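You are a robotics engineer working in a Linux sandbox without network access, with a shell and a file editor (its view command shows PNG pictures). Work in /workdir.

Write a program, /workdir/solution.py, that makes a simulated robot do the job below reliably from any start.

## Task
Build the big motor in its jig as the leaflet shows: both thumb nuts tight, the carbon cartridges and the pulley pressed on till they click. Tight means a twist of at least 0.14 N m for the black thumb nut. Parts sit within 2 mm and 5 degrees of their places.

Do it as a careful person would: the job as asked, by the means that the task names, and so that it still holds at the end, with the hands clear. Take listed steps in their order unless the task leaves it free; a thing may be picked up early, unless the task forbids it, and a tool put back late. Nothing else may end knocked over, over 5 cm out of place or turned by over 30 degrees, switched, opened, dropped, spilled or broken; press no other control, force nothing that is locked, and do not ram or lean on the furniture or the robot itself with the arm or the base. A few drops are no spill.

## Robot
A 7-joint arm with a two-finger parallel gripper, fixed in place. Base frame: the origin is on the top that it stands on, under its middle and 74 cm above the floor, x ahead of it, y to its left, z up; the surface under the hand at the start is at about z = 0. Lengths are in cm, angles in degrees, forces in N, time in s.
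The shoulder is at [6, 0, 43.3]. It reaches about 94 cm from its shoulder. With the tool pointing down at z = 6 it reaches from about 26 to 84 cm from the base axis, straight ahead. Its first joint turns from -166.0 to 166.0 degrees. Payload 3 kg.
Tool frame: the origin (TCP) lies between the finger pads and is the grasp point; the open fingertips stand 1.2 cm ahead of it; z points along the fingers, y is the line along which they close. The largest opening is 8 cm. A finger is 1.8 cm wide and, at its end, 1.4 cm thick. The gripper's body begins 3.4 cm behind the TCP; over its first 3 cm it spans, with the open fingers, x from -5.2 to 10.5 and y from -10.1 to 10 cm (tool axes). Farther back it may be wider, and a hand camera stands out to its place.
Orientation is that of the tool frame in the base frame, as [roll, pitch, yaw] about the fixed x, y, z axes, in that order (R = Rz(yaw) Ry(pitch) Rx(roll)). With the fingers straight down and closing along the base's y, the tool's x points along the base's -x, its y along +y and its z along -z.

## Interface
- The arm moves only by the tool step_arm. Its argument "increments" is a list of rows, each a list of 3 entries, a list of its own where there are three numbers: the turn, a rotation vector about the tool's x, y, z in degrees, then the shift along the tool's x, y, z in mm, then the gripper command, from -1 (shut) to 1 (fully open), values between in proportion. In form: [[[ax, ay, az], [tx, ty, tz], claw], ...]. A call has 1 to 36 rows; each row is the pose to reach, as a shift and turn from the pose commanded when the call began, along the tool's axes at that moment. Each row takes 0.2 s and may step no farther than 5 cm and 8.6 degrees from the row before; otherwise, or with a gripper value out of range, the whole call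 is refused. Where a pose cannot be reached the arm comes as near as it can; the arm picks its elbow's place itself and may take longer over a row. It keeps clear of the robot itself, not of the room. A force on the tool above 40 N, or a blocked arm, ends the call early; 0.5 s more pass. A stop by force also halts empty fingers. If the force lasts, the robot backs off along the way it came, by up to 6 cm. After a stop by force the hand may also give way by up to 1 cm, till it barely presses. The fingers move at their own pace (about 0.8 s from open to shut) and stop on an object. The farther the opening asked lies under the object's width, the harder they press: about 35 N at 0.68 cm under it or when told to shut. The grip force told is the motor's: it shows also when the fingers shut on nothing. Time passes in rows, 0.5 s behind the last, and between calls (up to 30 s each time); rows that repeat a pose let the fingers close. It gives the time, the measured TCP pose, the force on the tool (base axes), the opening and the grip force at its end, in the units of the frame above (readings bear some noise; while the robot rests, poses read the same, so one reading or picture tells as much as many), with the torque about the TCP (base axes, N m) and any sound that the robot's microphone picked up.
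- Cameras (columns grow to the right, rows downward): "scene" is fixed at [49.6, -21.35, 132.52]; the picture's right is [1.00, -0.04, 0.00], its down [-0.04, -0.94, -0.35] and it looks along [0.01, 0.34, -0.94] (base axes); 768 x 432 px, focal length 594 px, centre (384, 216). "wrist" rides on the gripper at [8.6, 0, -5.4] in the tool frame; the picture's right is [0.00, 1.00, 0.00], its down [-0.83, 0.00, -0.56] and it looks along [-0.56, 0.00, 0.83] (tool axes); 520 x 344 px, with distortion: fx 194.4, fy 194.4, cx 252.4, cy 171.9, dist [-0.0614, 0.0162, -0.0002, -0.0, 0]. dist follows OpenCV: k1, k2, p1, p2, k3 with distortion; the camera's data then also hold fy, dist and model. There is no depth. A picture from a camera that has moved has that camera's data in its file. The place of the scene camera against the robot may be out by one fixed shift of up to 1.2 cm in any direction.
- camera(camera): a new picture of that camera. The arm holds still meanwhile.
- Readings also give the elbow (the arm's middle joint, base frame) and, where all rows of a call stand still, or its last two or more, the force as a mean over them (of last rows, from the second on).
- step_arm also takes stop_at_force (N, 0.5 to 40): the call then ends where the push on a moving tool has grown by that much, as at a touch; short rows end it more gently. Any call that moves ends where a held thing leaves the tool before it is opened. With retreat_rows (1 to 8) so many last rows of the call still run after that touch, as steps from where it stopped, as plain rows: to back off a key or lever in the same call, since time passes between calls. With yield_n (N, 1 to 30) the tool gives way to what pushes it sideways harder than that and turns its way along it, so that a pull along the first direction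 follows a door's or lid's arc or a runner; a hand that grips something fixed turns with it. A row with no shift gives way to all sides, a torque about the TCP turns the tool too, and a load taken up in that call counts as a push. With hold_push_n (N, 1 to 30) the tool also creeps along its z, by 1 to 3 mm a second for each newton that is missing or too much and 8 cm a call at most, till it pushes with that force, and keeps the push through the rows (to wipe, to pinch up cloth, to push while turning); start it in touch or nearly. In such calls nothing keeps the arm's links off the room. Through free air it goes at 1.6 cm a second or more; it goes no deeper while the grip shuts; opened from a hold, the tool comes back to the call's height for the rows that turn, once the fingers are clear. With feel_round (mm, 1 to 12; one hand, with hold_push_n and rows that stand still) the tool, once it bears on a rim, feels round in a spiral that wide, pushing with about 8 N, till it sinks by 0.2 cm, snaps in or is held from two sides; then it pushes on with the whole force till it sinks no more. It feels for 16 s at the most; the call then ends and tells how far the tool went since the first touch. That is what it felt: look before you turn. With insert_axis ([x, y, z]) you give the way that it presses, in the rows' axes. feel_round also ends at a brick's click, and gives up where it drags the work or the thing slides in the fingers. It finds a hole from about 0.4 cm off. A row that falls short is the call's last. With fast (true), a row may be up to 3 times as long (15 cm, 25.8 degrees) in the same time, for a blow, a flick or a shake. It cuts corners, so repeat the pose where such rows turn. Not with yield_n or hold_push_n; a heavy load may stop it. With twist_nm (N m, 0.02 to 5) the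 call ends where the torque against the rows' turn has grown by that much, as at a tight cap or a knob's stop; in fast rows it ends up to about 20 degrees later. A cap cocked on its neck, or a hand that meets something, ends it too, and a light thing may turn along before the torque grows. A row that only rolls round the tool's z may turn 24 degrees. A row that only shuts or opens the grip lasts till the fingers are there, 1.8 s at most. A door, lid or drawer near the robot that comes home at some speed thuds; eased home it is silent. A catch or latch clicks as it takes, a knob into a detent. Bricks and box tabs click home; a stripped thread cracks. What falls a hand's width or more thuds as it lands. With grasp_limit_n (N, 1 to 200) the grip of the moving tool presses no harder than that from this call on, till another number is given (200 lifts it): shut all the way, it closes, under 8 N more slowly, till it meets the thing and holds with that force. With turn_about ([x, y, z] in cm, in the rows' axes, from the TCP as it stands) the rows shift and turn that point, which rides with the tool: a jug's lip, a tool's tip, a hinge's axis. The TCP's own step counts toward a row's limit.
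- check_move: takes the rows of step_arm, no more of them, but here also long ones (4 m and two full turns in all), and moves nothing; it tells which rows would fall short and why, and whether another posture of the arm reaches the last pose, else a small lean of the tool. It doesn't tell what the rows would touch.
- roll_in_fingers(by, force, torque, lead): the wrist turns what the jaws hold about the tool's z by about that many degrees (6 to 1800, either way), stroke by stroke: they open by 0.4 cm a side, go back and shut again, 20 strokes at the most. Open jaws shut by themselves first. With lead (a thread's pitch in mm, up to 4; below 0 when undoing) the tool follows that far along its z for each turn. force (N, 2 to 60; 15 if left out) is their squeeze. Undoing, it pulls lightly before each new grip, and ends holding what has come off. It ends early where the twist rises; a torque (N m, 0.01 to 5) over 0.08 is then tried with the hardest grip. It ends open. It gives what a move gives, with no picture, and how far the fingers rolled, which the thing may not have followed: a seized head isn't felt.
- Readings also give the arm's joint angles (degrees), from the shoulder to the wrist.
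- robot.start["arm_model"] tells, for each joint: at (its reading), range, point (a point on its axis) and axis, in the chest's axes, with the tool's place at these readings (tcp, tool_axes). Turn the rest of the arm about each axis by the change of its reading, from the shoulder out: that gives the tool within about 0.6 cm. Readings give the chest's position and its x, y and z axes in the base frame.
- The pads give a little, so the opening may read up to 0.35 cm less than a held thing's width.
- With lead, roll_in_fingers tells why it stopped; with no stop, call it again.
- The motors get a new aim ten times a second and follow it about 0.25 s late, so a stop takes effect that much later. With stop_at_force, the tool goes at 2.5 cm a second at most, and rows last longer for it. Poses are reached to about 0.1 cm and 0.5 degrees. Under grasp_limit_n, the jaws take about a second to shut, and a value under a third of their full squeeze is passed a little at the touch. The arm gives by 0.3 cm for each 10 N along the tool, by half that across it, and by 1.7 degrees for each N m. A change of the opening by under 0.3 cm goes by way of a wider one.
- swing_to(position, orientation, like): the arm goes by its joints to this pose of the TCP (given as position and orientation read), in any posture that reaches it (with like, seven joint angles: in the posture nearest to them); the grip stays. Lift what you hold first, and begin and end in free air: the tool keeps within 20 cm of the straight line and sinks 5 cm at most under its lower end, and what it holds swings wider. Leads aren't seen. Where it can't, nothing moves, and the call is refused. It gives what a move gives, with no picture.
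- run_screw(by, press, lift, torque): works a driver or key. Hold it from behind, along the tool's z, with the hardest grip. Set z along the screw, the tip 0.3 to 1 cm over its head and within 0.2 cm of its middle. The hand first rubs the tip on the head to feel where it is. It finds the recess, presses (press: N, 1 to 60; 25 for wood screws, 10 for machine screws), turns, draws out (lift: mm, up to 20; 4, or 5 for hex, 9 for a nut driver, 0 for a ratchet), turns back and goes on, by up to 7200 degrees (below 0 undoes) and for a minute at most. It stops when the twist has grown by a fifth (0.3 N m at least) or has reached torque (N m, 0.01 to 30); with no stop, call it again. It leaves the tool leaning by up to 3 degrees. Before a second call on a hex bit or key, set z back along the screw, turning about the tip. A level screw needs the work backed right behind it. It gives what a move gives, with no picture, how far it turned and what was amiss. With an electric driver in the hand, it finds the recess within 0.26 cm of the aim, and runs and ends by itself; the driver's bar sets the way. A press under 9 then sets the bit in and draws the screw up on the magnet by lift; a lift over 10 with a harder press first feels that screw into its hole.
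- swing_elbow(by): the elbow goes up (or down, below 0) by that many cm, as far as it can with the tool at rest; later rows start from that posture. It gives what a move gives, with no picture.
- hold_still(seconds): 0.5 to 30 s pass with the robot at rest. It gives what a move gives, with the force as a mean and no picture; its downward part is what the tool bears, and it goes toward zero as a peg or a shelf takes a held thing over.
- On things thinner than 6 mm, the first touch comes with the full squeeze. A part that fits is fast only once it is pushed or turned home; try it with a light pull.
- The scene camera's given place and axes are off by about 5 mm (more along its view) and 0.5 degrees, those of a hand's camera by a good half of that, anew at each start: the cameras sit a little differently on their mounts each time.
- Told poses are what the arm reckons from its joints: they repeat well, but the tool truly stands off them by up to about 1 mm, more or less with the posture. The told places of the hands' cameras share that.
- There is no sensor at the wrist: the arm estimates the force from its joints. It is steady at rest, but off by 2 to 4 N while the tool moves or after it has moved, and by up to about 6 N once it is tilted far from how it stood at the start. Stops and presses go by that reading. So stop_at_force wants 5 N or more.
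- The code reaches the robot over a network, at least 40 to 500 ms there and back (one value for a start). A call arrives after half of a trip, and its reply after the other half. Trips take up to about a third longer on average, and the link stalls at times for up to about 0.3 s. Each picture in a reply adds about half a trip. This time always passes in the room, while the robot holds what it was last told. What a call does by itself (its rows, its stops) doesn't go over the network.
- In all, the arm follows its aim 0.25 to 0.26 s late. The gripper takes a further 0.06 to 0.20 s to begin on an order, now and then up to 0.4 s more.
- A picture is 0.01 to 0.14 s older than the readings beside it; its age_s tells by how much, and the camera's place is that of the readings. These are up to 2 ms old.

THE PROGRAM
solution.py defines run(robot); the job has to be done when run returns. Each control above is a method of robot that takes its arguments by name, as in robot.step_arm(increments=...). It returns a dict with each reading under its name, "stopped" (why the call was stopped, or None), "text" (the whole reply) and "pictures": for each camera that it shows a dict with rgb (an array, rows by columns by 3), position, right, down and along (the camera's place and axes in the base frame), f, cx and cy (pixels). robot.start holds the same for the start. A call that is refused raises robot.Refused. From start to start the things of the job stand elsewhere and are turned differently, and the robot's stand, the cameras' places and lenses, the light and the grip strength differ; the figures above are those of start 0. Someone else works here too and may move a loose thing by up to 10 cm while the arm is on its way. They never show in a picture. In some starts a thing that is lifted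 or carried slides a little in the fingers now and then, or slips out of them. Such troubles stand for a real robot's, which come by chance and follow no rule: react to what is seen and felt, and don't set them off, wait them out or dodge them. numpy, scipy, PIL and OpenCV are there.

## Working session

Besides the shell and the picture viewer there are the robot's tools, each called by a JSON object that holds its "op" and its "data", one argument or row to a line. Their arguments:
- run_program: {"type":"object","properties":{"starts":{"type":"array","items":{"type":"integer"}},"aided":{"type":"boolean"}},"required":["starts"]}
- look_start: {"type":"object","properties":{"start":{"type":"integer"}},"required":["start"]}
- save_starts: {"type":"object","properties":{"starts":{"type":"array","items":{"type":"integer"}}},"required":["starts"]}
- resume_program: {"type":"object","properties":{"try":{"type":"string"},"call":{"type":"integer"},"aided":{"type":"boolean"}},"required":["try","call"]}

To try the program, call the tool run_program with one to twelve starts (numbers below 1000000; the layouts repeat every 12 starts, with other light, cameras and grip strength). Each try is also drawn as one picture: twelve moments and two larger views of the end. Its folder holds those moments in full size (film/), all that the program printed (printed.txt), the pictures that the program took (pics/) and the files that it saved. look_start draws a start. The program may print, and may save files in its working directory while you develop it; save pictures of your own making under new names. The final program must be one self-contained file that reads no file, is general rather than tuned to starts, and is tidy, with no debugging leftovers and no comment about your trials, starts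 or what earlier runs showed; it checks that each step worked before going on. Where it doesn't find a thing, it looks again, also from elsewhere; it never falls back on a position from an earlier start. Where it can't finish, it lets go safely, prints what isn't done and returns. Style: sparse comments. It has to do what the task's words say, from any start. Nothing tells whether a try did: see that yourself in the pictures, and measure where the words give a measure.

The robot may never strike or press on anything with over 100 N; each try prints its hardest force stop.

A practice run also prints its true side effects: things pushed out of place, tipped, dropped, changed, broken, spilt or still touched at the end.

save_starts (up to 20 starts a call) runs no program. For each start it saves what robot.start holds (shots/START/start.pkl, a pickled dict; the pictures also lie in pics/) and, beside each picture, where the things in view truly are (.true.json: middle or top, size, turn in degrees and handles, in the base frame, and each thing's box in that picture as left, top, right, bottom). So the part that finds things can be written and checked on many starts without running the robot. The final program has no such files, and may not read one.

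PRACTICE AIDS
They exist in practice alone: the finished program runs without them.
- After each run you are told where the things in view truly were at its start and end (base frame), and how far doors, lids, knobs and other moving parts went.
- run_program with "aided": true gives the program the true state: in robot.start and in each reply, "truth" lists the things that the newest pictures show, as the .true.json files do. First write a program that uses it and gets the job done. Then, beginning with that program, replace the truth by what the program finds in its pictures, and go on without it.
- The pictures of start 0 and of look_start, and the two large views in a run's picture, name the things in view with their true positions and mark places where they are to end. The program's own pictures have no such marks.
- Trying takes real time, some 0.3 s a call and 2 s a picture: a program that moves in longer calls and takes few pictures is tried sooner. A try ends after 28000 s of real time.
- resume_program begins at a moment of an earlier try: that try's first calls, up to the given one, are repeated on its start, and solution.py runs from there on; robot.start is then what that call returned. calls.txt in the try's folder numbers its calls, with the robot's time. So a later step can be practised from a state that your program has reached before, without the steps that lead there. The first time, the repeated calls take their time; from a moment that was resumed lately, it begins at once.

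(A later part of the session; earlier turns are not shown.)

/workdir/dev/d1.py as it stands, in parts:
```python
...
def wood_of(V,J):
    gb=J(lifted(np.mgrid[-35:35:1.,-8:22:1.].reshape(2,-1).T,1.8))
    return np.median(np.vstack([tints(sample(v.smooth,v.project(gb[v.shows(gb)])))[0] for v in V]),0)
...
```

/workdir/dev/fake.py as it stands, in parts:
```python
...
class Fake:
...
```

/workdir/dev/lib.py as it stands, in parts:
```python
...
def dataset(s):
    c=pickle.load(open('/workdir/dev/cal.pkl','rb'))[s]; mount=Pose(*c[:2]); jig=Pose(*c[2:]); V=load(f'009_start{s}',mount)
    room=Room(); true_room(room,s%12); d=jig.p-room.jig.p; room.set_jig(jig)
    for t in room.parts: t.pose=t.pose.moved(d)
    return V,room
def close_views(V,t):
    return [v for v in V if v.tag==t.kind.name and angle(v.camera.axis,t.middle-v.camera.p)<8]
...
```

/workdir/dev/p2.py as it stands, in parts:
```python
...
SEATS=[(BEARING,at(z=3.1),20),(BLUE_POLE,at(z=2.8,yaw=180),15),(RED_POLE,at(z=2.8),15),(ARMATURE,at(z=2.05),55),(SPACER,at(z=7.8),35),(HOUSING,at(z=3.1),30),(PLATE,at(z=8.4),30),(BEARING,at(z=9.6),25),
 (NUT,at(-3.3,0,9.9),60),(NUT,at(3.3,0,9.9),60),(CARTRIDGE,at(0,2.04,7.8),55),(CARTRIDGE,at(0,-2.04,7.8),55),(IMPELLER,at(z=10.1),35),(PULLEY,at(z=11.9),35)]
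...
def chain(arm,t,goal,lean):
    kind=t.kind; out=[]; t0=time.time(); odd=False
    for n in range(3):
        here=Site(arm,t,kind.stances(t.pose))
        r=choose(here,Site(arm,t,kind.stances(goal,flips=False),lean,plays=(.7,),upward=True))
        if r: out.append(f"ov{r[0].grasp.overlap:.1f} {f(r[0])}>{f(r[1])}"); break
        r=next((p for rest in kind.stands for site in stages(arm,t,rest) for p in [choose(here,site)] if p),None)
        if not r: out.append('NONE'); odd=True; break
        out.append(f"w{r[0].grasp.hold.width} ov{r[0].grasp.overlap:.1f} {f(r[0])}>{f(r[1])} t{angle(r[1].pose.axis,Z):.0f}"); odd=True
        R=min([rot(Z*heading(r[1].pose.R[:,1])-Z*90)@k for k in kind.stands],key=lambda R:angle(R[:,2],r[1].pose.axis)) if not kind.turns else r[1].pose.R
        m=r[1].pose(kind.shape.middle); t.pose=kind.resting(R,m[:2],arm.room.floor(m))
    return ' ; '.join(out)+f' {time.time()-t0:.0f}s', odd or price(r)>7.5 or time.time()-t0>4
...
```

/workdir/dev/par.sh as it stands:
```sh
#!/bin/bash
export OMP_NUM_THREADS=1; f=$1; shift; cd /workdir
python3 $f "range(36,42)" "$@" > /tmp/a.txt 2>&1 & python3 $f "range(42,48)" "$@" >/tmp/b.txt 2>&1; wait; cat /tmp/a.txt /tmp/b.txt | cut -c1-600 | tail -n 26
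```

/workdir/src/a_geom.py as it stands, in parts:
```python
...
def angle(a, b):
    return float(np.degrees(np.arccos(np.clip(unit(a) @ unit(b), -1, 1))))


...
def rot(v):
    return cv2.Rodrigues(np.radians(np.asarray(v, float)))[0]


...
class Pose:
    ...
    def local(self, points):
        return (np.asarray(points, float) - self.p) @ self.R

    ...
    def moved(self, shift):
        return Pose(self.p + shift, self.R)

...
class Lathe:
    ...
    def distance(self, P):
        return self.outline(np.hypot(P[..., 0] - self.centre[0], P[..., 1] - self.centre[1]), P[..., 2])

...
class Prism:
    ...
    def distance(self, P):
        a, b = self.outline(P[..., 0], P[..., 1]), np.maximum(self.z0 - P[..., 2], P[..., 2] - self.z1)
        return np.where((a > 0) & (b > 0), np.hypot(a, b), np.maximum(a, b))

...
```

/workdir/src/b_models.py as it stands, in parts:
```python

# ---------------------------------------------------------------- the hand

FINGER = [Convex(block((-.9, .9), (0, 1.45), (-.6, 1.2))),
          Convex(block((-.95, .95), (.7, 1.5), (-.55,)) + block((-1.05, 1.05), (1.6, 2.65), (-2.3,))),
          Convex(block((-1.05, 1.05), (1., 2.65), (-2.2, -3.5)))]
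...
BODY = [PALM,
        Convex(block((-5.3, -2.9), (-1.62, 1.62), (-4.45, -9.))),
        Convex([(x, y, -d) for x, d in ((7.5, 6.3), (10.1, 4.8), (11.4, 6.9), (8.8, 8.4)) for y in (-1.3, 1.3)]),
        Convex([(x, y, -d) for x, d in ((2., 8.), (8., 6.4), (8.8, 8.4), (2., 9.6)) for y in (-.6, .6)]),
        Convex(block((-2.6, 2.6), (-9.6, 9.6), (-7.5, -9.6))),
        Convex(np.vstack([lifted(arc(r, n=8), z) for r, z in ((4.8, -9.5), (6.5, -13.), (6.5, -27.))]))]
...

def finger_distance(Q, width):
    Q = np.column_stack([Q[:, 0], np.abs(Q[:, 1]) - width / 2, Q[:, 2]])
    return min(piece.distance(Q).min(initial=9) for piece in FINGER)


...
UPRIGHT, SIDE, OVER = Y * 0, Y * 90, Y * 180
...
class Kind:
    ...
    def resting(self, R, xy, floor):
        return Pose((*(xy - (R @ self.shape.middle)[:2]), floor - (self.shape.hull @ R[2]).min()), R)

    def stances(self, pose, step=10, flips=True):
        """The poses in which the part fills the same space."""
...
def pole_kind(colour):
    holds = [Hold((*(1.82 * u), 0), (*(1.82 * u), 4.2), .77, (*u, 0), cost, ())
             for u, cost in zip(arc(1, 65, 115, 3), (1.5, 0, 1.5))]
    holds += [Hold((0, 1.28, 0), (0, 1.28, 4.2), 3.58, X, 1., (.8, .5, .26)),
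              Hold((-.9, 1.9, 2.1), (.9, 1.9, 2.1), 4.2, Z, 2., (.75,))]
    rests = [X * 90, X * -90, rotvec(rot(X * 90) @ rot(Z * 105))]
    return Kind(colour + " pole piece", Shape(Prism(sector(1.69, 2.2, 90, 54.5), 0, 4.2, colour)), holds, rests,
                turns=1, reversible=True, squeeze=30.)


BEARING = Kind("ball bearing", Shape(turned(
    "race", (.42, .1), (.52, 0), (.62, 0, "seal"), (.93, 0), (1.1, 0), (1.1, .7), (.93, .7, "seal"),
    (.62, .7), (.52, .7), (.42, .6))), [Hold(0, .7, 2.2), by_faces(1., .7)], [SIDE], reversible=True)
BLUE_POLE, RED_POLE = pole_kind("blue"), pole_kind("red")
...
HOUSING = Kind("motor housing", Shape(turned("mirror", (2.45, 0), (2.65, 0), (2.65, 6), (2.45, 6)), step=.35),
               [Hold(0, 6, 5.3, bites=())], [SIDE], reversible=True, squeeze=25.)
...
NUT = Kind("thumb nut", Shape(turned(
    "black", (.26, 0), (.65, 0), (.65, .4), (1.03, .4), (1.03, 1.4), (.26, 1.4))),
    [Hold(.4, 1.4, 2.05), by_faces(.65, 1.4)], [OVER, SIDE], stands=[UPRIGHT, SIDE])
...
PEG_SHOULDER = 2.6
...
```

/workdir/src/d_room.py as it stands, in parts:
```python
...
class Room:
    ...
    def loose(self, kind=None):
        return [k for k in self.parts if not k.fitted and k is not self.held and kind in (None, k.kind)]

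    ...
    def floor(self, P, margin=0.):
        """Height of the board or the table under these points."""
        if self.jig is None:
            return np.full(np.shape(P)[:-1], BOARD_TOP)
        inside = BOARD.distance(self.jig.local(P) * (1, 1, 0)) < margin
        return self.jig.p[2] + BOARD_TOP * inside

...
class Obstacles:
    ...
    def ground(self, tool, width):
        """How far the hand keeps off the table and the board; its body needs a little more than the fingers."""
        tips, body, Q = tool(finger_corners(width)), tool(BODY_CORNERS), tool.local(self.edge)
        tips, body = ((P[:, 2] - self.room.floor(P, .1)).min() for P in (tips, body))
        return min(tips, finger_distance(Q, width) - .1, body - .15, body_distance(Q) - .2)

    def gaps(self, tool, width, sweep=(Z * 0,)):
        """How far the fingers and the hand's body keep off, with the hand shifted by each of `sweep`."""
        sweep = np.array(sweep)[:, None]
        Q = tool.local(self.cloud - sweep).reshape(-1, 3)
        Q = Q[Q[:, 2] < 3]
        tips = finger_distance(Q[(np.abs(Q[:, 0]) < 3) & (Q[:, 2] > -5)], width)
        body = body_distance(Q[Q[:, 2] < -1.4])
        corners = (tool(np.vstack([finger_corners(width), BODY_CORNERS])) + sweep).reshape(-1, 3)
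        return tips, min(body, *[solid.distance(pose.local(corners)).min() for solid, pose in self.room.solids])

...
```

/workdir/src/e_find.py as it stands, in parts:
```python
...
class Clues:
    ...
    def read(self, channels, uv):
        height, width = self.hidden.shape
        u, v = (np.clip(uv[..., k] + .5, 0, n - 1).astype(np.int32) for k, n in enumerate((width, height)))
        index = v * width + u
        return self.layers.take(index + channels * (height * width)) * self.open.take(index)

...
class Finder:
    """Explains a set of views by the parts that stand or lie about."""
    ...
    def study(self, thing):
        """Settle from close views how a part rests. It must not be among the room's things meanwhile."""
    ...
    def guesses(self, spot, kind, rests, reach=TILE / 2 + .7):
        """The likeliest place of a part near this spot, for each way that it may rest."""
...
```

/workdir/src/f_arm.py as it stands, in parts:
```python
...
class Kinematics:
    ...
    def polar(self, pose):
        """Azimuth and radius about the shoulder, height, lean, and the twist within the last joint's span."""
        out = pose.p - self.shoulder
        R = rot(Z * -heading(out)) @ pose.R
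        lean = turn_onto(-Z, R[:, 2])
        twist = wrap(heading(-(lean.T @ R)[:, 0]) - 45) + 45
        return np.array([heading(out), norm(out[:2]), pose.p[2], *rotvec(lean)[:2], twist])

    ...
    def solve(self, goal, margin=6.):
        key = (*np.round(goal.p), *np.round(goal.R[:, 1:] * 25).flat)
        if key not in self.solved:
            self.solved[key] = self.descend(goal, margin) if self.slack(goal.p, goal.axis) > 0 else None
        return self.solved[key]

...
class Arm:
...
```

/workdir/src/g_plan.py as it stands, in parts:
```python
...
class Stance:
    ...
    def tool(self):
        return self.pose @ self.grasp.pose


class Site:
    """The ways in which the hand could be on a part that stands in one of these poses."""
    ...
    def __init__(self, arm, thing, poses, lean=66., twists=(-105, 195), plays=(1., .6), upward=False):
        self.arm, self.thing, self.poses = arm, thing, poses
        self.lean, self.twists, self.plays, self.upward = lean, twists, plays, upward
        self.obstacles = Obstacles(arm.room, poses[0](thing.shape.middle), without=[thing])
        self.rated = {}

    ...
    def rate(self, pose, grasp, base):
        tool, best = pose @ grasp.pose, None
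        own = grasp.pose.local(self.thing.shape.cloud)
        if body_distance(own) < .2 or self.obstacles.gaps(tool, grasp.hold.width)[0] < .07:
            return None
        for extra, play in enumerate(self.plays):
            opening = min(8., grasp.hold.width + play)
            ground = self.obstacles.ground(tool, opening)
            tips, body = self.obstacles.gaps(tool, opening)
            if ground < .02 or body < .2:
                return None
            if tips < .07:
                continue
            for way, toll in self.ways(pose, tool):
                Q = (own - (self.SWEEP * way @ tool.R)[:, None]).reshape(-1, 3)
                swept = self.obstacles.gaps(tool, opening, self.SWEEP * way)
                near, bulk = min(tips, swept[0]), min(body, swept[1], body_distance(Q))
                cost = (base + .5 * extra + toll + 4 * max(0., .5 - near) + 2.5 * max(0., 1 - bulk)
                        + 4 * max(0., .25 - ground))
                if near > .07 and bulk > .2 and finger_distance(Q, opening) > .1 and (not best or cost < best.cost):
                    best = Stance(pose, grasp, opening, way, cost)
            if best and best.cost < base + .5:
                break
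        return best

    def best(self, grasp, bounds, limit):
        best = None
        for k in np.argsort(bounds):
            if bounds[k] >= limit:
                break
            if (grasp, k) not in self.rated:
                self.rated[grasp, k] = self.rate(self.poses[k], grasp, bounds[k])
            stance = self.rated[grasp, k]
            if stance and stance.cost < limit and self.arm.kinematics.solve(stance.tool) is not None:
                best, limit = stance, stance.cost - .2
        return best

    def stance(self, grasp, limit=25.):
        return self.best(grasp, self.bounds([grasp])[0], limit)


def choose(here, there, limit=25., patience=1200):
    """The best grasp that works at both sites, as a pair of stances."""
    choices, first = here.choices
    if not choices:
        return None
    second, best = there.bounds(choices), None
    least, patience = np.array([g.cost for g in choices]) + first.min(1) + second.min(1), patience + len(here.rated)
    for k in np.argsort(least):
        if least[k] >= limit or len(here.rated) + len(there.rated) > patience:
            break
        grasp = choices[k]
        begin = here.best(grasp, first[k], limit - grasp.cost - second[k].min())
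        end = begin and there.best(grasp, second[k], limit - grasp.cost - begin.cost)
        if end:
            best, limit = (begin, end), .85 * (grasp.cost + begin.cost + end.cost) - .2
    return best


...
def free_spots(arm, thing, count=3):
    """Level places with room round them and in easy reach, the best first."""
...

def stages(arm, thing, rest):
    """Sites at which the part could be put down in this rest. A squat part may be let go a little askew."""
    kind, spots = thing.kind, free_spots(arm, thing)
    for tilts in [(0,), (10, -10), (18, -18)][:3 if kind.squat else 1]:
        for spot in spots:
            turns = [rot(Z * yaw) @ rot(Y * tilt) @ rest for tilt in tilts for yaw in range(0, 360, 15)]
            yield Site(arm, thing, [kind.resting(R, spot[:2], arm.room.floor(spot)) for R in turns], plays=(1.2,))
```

```bash
cd /workdir; cat > dev/ed.py <<'E'
import os; os.chdir('/workdir')
def sub(f,a,b):
    s=open(f).read()
    if a not in s: print('NOT FOUND',f,a[:70]); return
    open(f,'w').write(s.replace(a,b,1))
def cut(f,a,b,new):
    s=open(f).read()
    if a not in s or b not in s[s.index(a):]: print('NOT FOUND',f,a[:70]); return
    i=s.index(a); j=s.index(b,i) if b else len(s); open(f,'w').write(s[:i]+new+s[j:])
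E
PYTHONPATH=dev python3 - <<'E'
from ed import *
cut('src/b_models.py','def finger_distance','# ------','''def finger_distances(Q, width):
    Q = np.stack([Q[..., 0], np.abs(Q[..., 1]) - width / 2, Q[..., 2]], -1)
    return np.min([piece.distance(Q) for piece in FINGER], 0)


def body_distances(Q):
    return np.min([piece.distance(Q) for piece in BODY], 0)


def finger_distance(Q, width):
    return finger_distances(Q[(np.abs(Q[:, 0]) < 3) & (np.abs(Q[:, 2] + 1) < 4)], width).min(initial=2.)


def body_distance(Q):
    return body_distances(Q[Q[:, 2] < -1.4]).min(initial=2.)


''')
sub('src/d_room.py','''        Q = Q[Q[:, 2] < 3]
        tips = finger_distance(Q[(np.abs(Q[:, 0]) < 3) & (Q[:, 2] > -5)], width)
        body = body_distance(Q[Q[:, 2] < -1.4])
''','''        tips, body = finger_distance(Q, width), body_distance(Q)
''')
f='src/g_plan.py'
cut(f,'    def best(','    def stance(','''    def blame(self, tool, width):
        """Remember the points nearest to the hand, which are likely to be in the way of other grasps too."""
        Q = tool.local(self.obstacles.cloud)
        for distances in (finger_distances(Q, width), finger_distances(Q, width + self.plays[-1]), body_distances(Q)):
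            if distances.min(initial=1) < .8:
                self.culprits[distances.argmin()] = [k.local(self.obstacles.cloud[distances.argmin()]) for k in self.poses]

    def raised(self, grasp, bounds):
        """The bounds, with what the remembered points add to them."""
        rows = np.flatnonzero(np.isfinite(bounds))
        if not self.culprits or not len(rows):
            return bounds
        Q, bounds = grasp.pose.local(np.array(list(self.culprits.values()))[:, rows]), bounds.copy()
        shut, *tips = (finger_distances(Q, grasp.hold.width + play).min(0) for play in (0, *self.plays))
        tips, body = np.max(tips, 0), body_distances(Q).min(0)
        bounds[rows] += np.where((np.minimum(shut, tips) < .07) | (body < .2), np.inf,
                                 4 * (.5 - tips).clip(0) + 2.5 * (1 - body).clip(0))
        return bounds

    def best(self, grasp, bases, limit):
        best, bounds = None, self.raised(grasp, np.where(bases < limit, bases, np.inf))
        while bounds.min() < limit:
            k = bounds.argmin()
            if (grasp, k) not in self.rated:
                self.rated[grasp, k] = self.rate(self.poses[k], grasp, bases[k])
            stance, bound, bounds[k] = self.rated[grasp, k], bounds[k], np.inf
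            if stance and stance.cost < limit and self.arm.kinematics.solve(stance.tool) is not None:
                best, limit = stance, stance.cost - .2
            if not stance or stance.cost > bound + .3:
                self.blame(self.poses[k] @ grasp.pose, grasp.hold.width)
                bounds = self.raised(grasp, np.where(bounds < limit, bases, np.inf))
        return best

''')
sub(f,'self.rated = {}','self.rated, self.culprits = {}, {}')
sub(f,'if body_distance(own) < .2 or self','if self')
sub(f,'''        begin = here.best(grasp, first[k], limit - grasp.cost - second[k].min())
''','''        ending = there.raised(grasp, second[k]).min()
        if grasp.cost + first[k].min() + ending >= limit or body_distance(grasp.pose.local(here.thing.shape.cloud)) < .2:
            continue
        begin = here.best(grasp, first[k], limit - grasp.cost - ending)
''')
sub('src/b_models.py','turns=1, reversible=True, squeeze=30.)','turns=1, reversible=True, squeeze=30., stands=[UPRIGHT, X * -90, X * 90])')
sub('dev/p2.py',"if not kind.turns else r[1].pose.R","if kind.squat else r[1].pose.R")
E
timeout 500 dev/par.sh dev/p2.py
```

```text
36 nut(22,-10)t90 w1.4 ov1.3 l-0c0.9>l-0c0.3 t90 ; ov1.0 l42c4.2>l-48c5.4 2s
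37 blue(-36,2)t0 w3.58 ov2.2 l48c9.9w0.1>l48c4.5 t0 ; ov1.2 l0c0.4>l0c0.5 1s | red(1,-14)t90 w3.58 ov0.6 l-30c4.5>l60c7.3 t0 ; ov1.2 l0c0.1>l0c0.8 0s
38 
39 spacer(-28,-10)t0 w1.28 ov0.6 l54c8.9w0.6>l54c5.5 t0 ; ov0.8 l0c0.0>l0c1.8 2s
40 nut(27,-12)t180 w2.05 ov0.8 l48c5.8>l-32c2.8 t100 ; ov1.0 l42c3.9>l-48c5.4 1s
41 
42 blue(-29,-14)t91 NONE 0s | housin(6,-14)t90 w5.3 ov2.0 l48c5.2>l-42c3.6 t0 ; ov0.5 l0c0.0>l0c1.9 1s
43 
44 red(-15,-9)t90 NONE 0s
45 red(-28,-1)t0 w3.58 ov1.8 l18c1.5>l18c1.1 t0 ; ov1.2 l0c0.3>l0c0.6 1s
46 
47 
```

```bash
cd /workdir; sed -i 's/4.2, Z, 2., (.75,))\]/4.2, Z, 2., (.75, .45, .2))]/' src/b_models.py; python3 dev/p2.py "[42]" & python3 dev/p2.py "[44]"; wait
```

```text
44 red(-15,-9)t90 w4.2 ov0.7 l14c1.3>l54c6.2 t90 ; w3.58 ov0.6 l-30c3.1>l60c7.5 t0 ; ov1.2 l0c0.1>l0c0.7 1s
42 blue(-29,-14)t91 NONE 0s | housin(6,-14)t90 w5.3 ov2.0 l48c5.2>l-42c3.6 t0 ; ov0.5 l0c0.0>l0c1.9 1s
```

```bash
cd /workdir; cat > dev/p3.py <<'E'
exec(open('/workdir/dev/p2.py').read().split("if __name__")[0])
s=42; V,room=dataset(s); arm=Arm(Fake(s%12),room); room.wood=wood_of([v for v in V if v.tag=='over'],room.jig)
t=room.loose(BLUE_POLE)[0]; W=close_views(V,t)[:2]; room.parts.remove(t); F=Finder(room,W); t=F.study(max(F.guesses(t.middle*(1,1,0),t.kind,t.kind.rests,1.),key=lambda k:k.evidence)); room.parts.append(t)
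print(t.middle,t.pose.axis,t.pose.R[:,1],t.pose(t.shape.hull)[:,2].min(),arm.kinematics.shortest,arm.kinematics.wrist_back,arm.kinematics.wrist_side)
here=Site(arm,t,t.kind.stances(t.pose),twists=(-180,270)); G,B=here.choices; print(len(G)); seen=set()
for g,b in zip(G,B):
    for k in np.flatnonzero(np.isfinite(b)):
        tool=here.poses[k]@g.pose; key=(g.hold.width,round(angle(tool.axis,-Z)*np.sign(tool.R[2,0])),round(arm.kinematics.polar(tool)[5],-1))
        st=here.rate(here.poses[k],g,b[k]); op=g.hold.width+.6
        if (key,bool(st)) not in seen:
            seen.add((key,bool(st))); print(key,np.round(tool.axis,1),bool(st) and (round(st.cost,1),arm.kinematics.solve(tool) is not None),np.round([here.obstacles.ground(tool,op),*here.obstacles.gaps(tool,op)],2))
E
python3 dev/p3.py | sed 's/np.float64//g' | head -n 40
```

```text
Traceback (most recent call last):
  File "/workdir/dev/p3.py", line 1, in <module>
    exec(open('/workdir/dev/p2.py').read().split("if __name__")[0])
    ~~~~^^^^^^^^^^^^^^^^^^^^^^^^^^^^^^^^^^^^^^^^^^^^^^^^^^^^^^^^^^^
  File "<string>", line 1
    exec(open('/workdir/dev/d1.py').read().split("
                                                 ^
SyntaxError: unterminated string literal (detected at line 1)
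```

```bash
cd /workdir; sed -i '1s/.*/exec(open("\/workdir\/dev\/p2.py").read().rsplit("if __name__",1)[0])/' dev/p3.py; python3 dev/p3.py | sed 's/np.float64//g' | head -n 40
```

```text
[22.02857868 11.4141337   0.66933648] [-0.24763359 -0.96867993 -0.01835186] [ 0.22406147 -0.03883025 -0.97380114] -0.022567736755483736 23.535764324851343 20.699938182953503 8.790310530459298
129
(3.58, -37, (220.0)) [ 0.  -0.6 -0.8] False [-1.87  2.   -1.79]
(3.58, -37, (210.0)) [ 0.  -0.6 -0.8] False [-1.83  2.   -1.83]
(3.58, -32, (220.0)) [ 0.1 -0.5 -0.9] False [-0.73  2.   -1.81]
(3.58, -32, (210.0)) [ 0.1 -0.5 -0.9] False [-0.71  2.   -1.93]
(3.58, 26, (30.0)) [ 0.1 -0.4 -0.9] False [-0.02  2.   -1.98]
(3.58, 32, (30.0)) [ 0.1 -0.5 -0.9] False [-0.02  2.   -1.87]
(3.58, 32, (40.0)) [ 0.1 -0.5 -0.9] False [-0.05  2.   -2.02]
(3.58, 37, (30.0)) [ 0.  -0.6 -0.8] False [-0.02  2.   -1.64]
(3.58, 37, (40.0)) [ 0.  -0.6 -0.8] False [-0.06  2.   -1.73]
(3.58, 43, (30.0)) [ 0.  -0.7 -0.7] False [-0.19  2.   -1.7 ]
(3.58, 43, (40.0)) [ 0.  -0.7 -0.7] False [-0.23  2.   -1.65]
(3.58, 54, (30.0)) [-0.1 -0.8 -0.6] False [-1.65  2.   -0.78]
(3.58, 54, (40.0)) [-0.1 -0.8 -0.6] False [-1.7   2.   -0.92]
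(3.58, -26, (210.0)) [ 0.1 -0.4 -0.9] False [-0.02  2.   -1.98]
(4.2, -29, (130.0)) [-0.5  0.1 -0.9] ((3.0), True) [0.09 2.   2.  ]
(4.2, -29, (130.0)) [-0.5  0.1 -0.9] False [0.02 2.   2.  ]
(4.2, -23, (130.0)) [-0.4  0.1 -0.9] ((2.8), True) [0.12 2.   2.  ]
(4.2, 23, (-50.0)) [-0.4  0.1 -0.9] ((4.6), True) [0.07 2.   0.38]
(4.2, 29, (-50.0)) [-0.5  0.1 -0.9] ((3.2), True) [0.04 2.   1.23]
(4.2, 35, (-50.0)) [-0.6  0.2 -0.8] False [0.02 2.   2.  ]
(4.2, 41, (-50.0)) [-0.6  0.2 -0.8] ((4.6), True) [0.06 2.   1.59]
(4.2, 47, (-50.0)) [-0.7  0.2 -0.7] ((5.8), True) [0.03 2.   0.89]
(4.2, 29, (-50.0)) [-0.5  0.1 -0.9] False [0.02 2.   1.14]
(4.2, 35, (-50.0)) [-0.6  0.2 -0.8] ((3.8), True) [0.06 2.   2.  ]
```

```bash
cd /workdir; PYTHONPATH=dev python3 - <<'E'
from ed import *
f='src/g_plan.py'
cut(f,'def stages(','','''def stages(arm, thing, rest):
    """Sites at which the part could be put down in this rest. A squat part may be let go a little askew."""
    kind, spots, play = thing.kind, free_spots(arm, thing), .2 * (rest[2, 2] < .9)
    for tilts in [(0,), (10, -10), (18, -18)][:3 if kind.squat else 1]:
        for spot in spots:
            turns = [rot(Z * yaw) @ rot(Y * tilt) @ rest for tilt in tilts for yaw in range(0, 360, 15)]
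            yield Site(arm, thing, [kind.resting(R, spot[:2], arm.room.floor(spot) + play) for R in turns], plays=(1.2,))
''')
E
python3 dev/p2.py "[42,44]"
cat > dev/p4.py <<'E'
exec(open("/workdir/dev/p2.py").read().rsplit("if __name__",1)[0])
for s in eval(sys.argv[1]):
  if s in (38,43):
    V,room=dataset(s); arm=Arm(Fake(s%12),room)
    for t in room.parts: t.pose.p[2]+=(PEG_SHOULDER+room.jig.p[2] if t.kind is BEARING else room.floor(t.middle,.3))-t.pose(t.shape.hull)[:,2].min()
    for i,(kind,seat,lean) in enumerate(SEATS):
        t=room.loose(kind)[0]; goal=room.jig@seat; res=[]
        if i%2==s%2 or i in (8,10):
          if i not in (9,11,2):
            for R in kind.rests[1:]:
                p=free_spots(arm,t)[1]; t.pose=kind.resting(rot(Z*(50+20*i))@R,p[:2],room.floor(p)); res.append(f'T{angle(R[:,2],Z):.0f} '+chain(arm,t,goal,lean)[0])
            print(kind.name,' | '.join(res),flush=True)
        t.pose=goal.moved(-Z*{HOUSING:.7,NUT:.5}.get(kind,0)); t.fitted=True
E
timeout 500 dev/par.sh dev/p4.py
```

```text
42 blue(-29,-14)t91 w4.2 ov0.7 l23c4.6>l36c4.5 t90 ; w3.58 ov1.8 l-30c2.8>l60c7.0 t0 ; ov1.2 l0c0.1>l0c0.8 1s | housin(6,-14)t90 w5.3 ov2.0 l48c5.2>l-42c3.6 t0 ; ov0.5 l0c0.0>l0c1.9 1s
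44 red(-15,-9)t90 w4.2 ov0.7 l14c1.3>l54c5.6 t90 ; w3.58 ov0.6 l-30c3.1>l60c7.5 t0 ; ov1.2 l0c0.1>l0c0.7 1s
ball bearing T90 w2.2 ov0.7 l-30c3.0>l50c6.0 t10 ; ov0.4 l0c0.0>l0c3.4 2s
brass spacer T90 NONE 0s
end plate T180 w5.4 ov1.0 l48c5.3>l-42c3.6 t90 ; ov1.8 l66c7.6>l-24c2.1 1s | T90 w5.4 ov1.8 l-24c1.7>l56c6.9 t10 ; ov0.8 l0c0.2>l0c2.3 13s | T90 NONE 0s
thumb nut T180 w2.05 ov0.8 l48c5.3>l-32c2.4 t100 ; ov1.0 l30c4.3>l-60c6.7 1s | T90 ov0.8 l-31c3.3>l60c7.5 0s
carbon cartridge T90 NONE 0s | T78 ov0.9 l-30c3.0>l48c5.2 0s | T180 NONE 0s
impeller T180 w4.25 ov0.7 l48c5.2>l-32c2.4 t100 ; ov0.9 l60c6.9>l-30c3.1 1s | T32 ov0.9 l-14c0.9>l18c1.8 0s | T90 ov0.9 l60c7.2>l-30c3.1 0s
blue pole piece T90 w3.58 ov0.6 l-30c3.4>l60c7.4 t0 ; ov1.2 l0c0.0>l0c0.6 1s | T90 w3.58 ov1.5 l48c5.2>l-42c3.7 t0 ; ov1.2 l0c0.3>l0c0.6 0s | T90 w0.77 ov2.0 l49c5.1>l-42c3.7 t0 ; ov1.2 l0c0.0>l0c0.6 0s
armature T77 ov1.9 l41c3.6>l-36c2.9 1s | T110 w0.8 ov1.7 l14c1.4>l-19c1.2 t77 ; ov2.2 l41c3.5>l-36c2.9 1s
motor housing T90 w5.3 ov2.0 l48c4.7>l-42c3.6 t0 ; ov0.5 l0c0.0>l0c1.9 1s
ball bearing T90 w2.2 ov0.7 l-24c2.3>l48c5.3 t18 ; ov0.4 l0c0.0>l0c1.5 2s
thumb nut T180 w2.05 ov0.8 l48c5.2>l-32c2.4 t100 ; ov1.0 l42c4.1>l-48c5.6 1s | T90 w2.05 ov1.0 l-0c0.8>l-0c0.0 t90 ; ov1.0 l30c2.5>l-60c7.6 3s
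carbon cartridge T90 NONE 0s | T78 ov0.9 l-30c2.9>l48c5.2 0s | T180 NONE 0s
pulley T180 w2.4 ov1.2 l48c5.3>l-32c2.4 t100 ; w2.4 ov0.8 l36c4.7>l-36c3.5 t18 ; ov1.0 l0c0.0>l0c0.6 3s | T90 w2.4 ov1.3 l-30c2.8>l50c5.6 t10 ; ov1.0 l0c0.0>l0c0.6 1s
```

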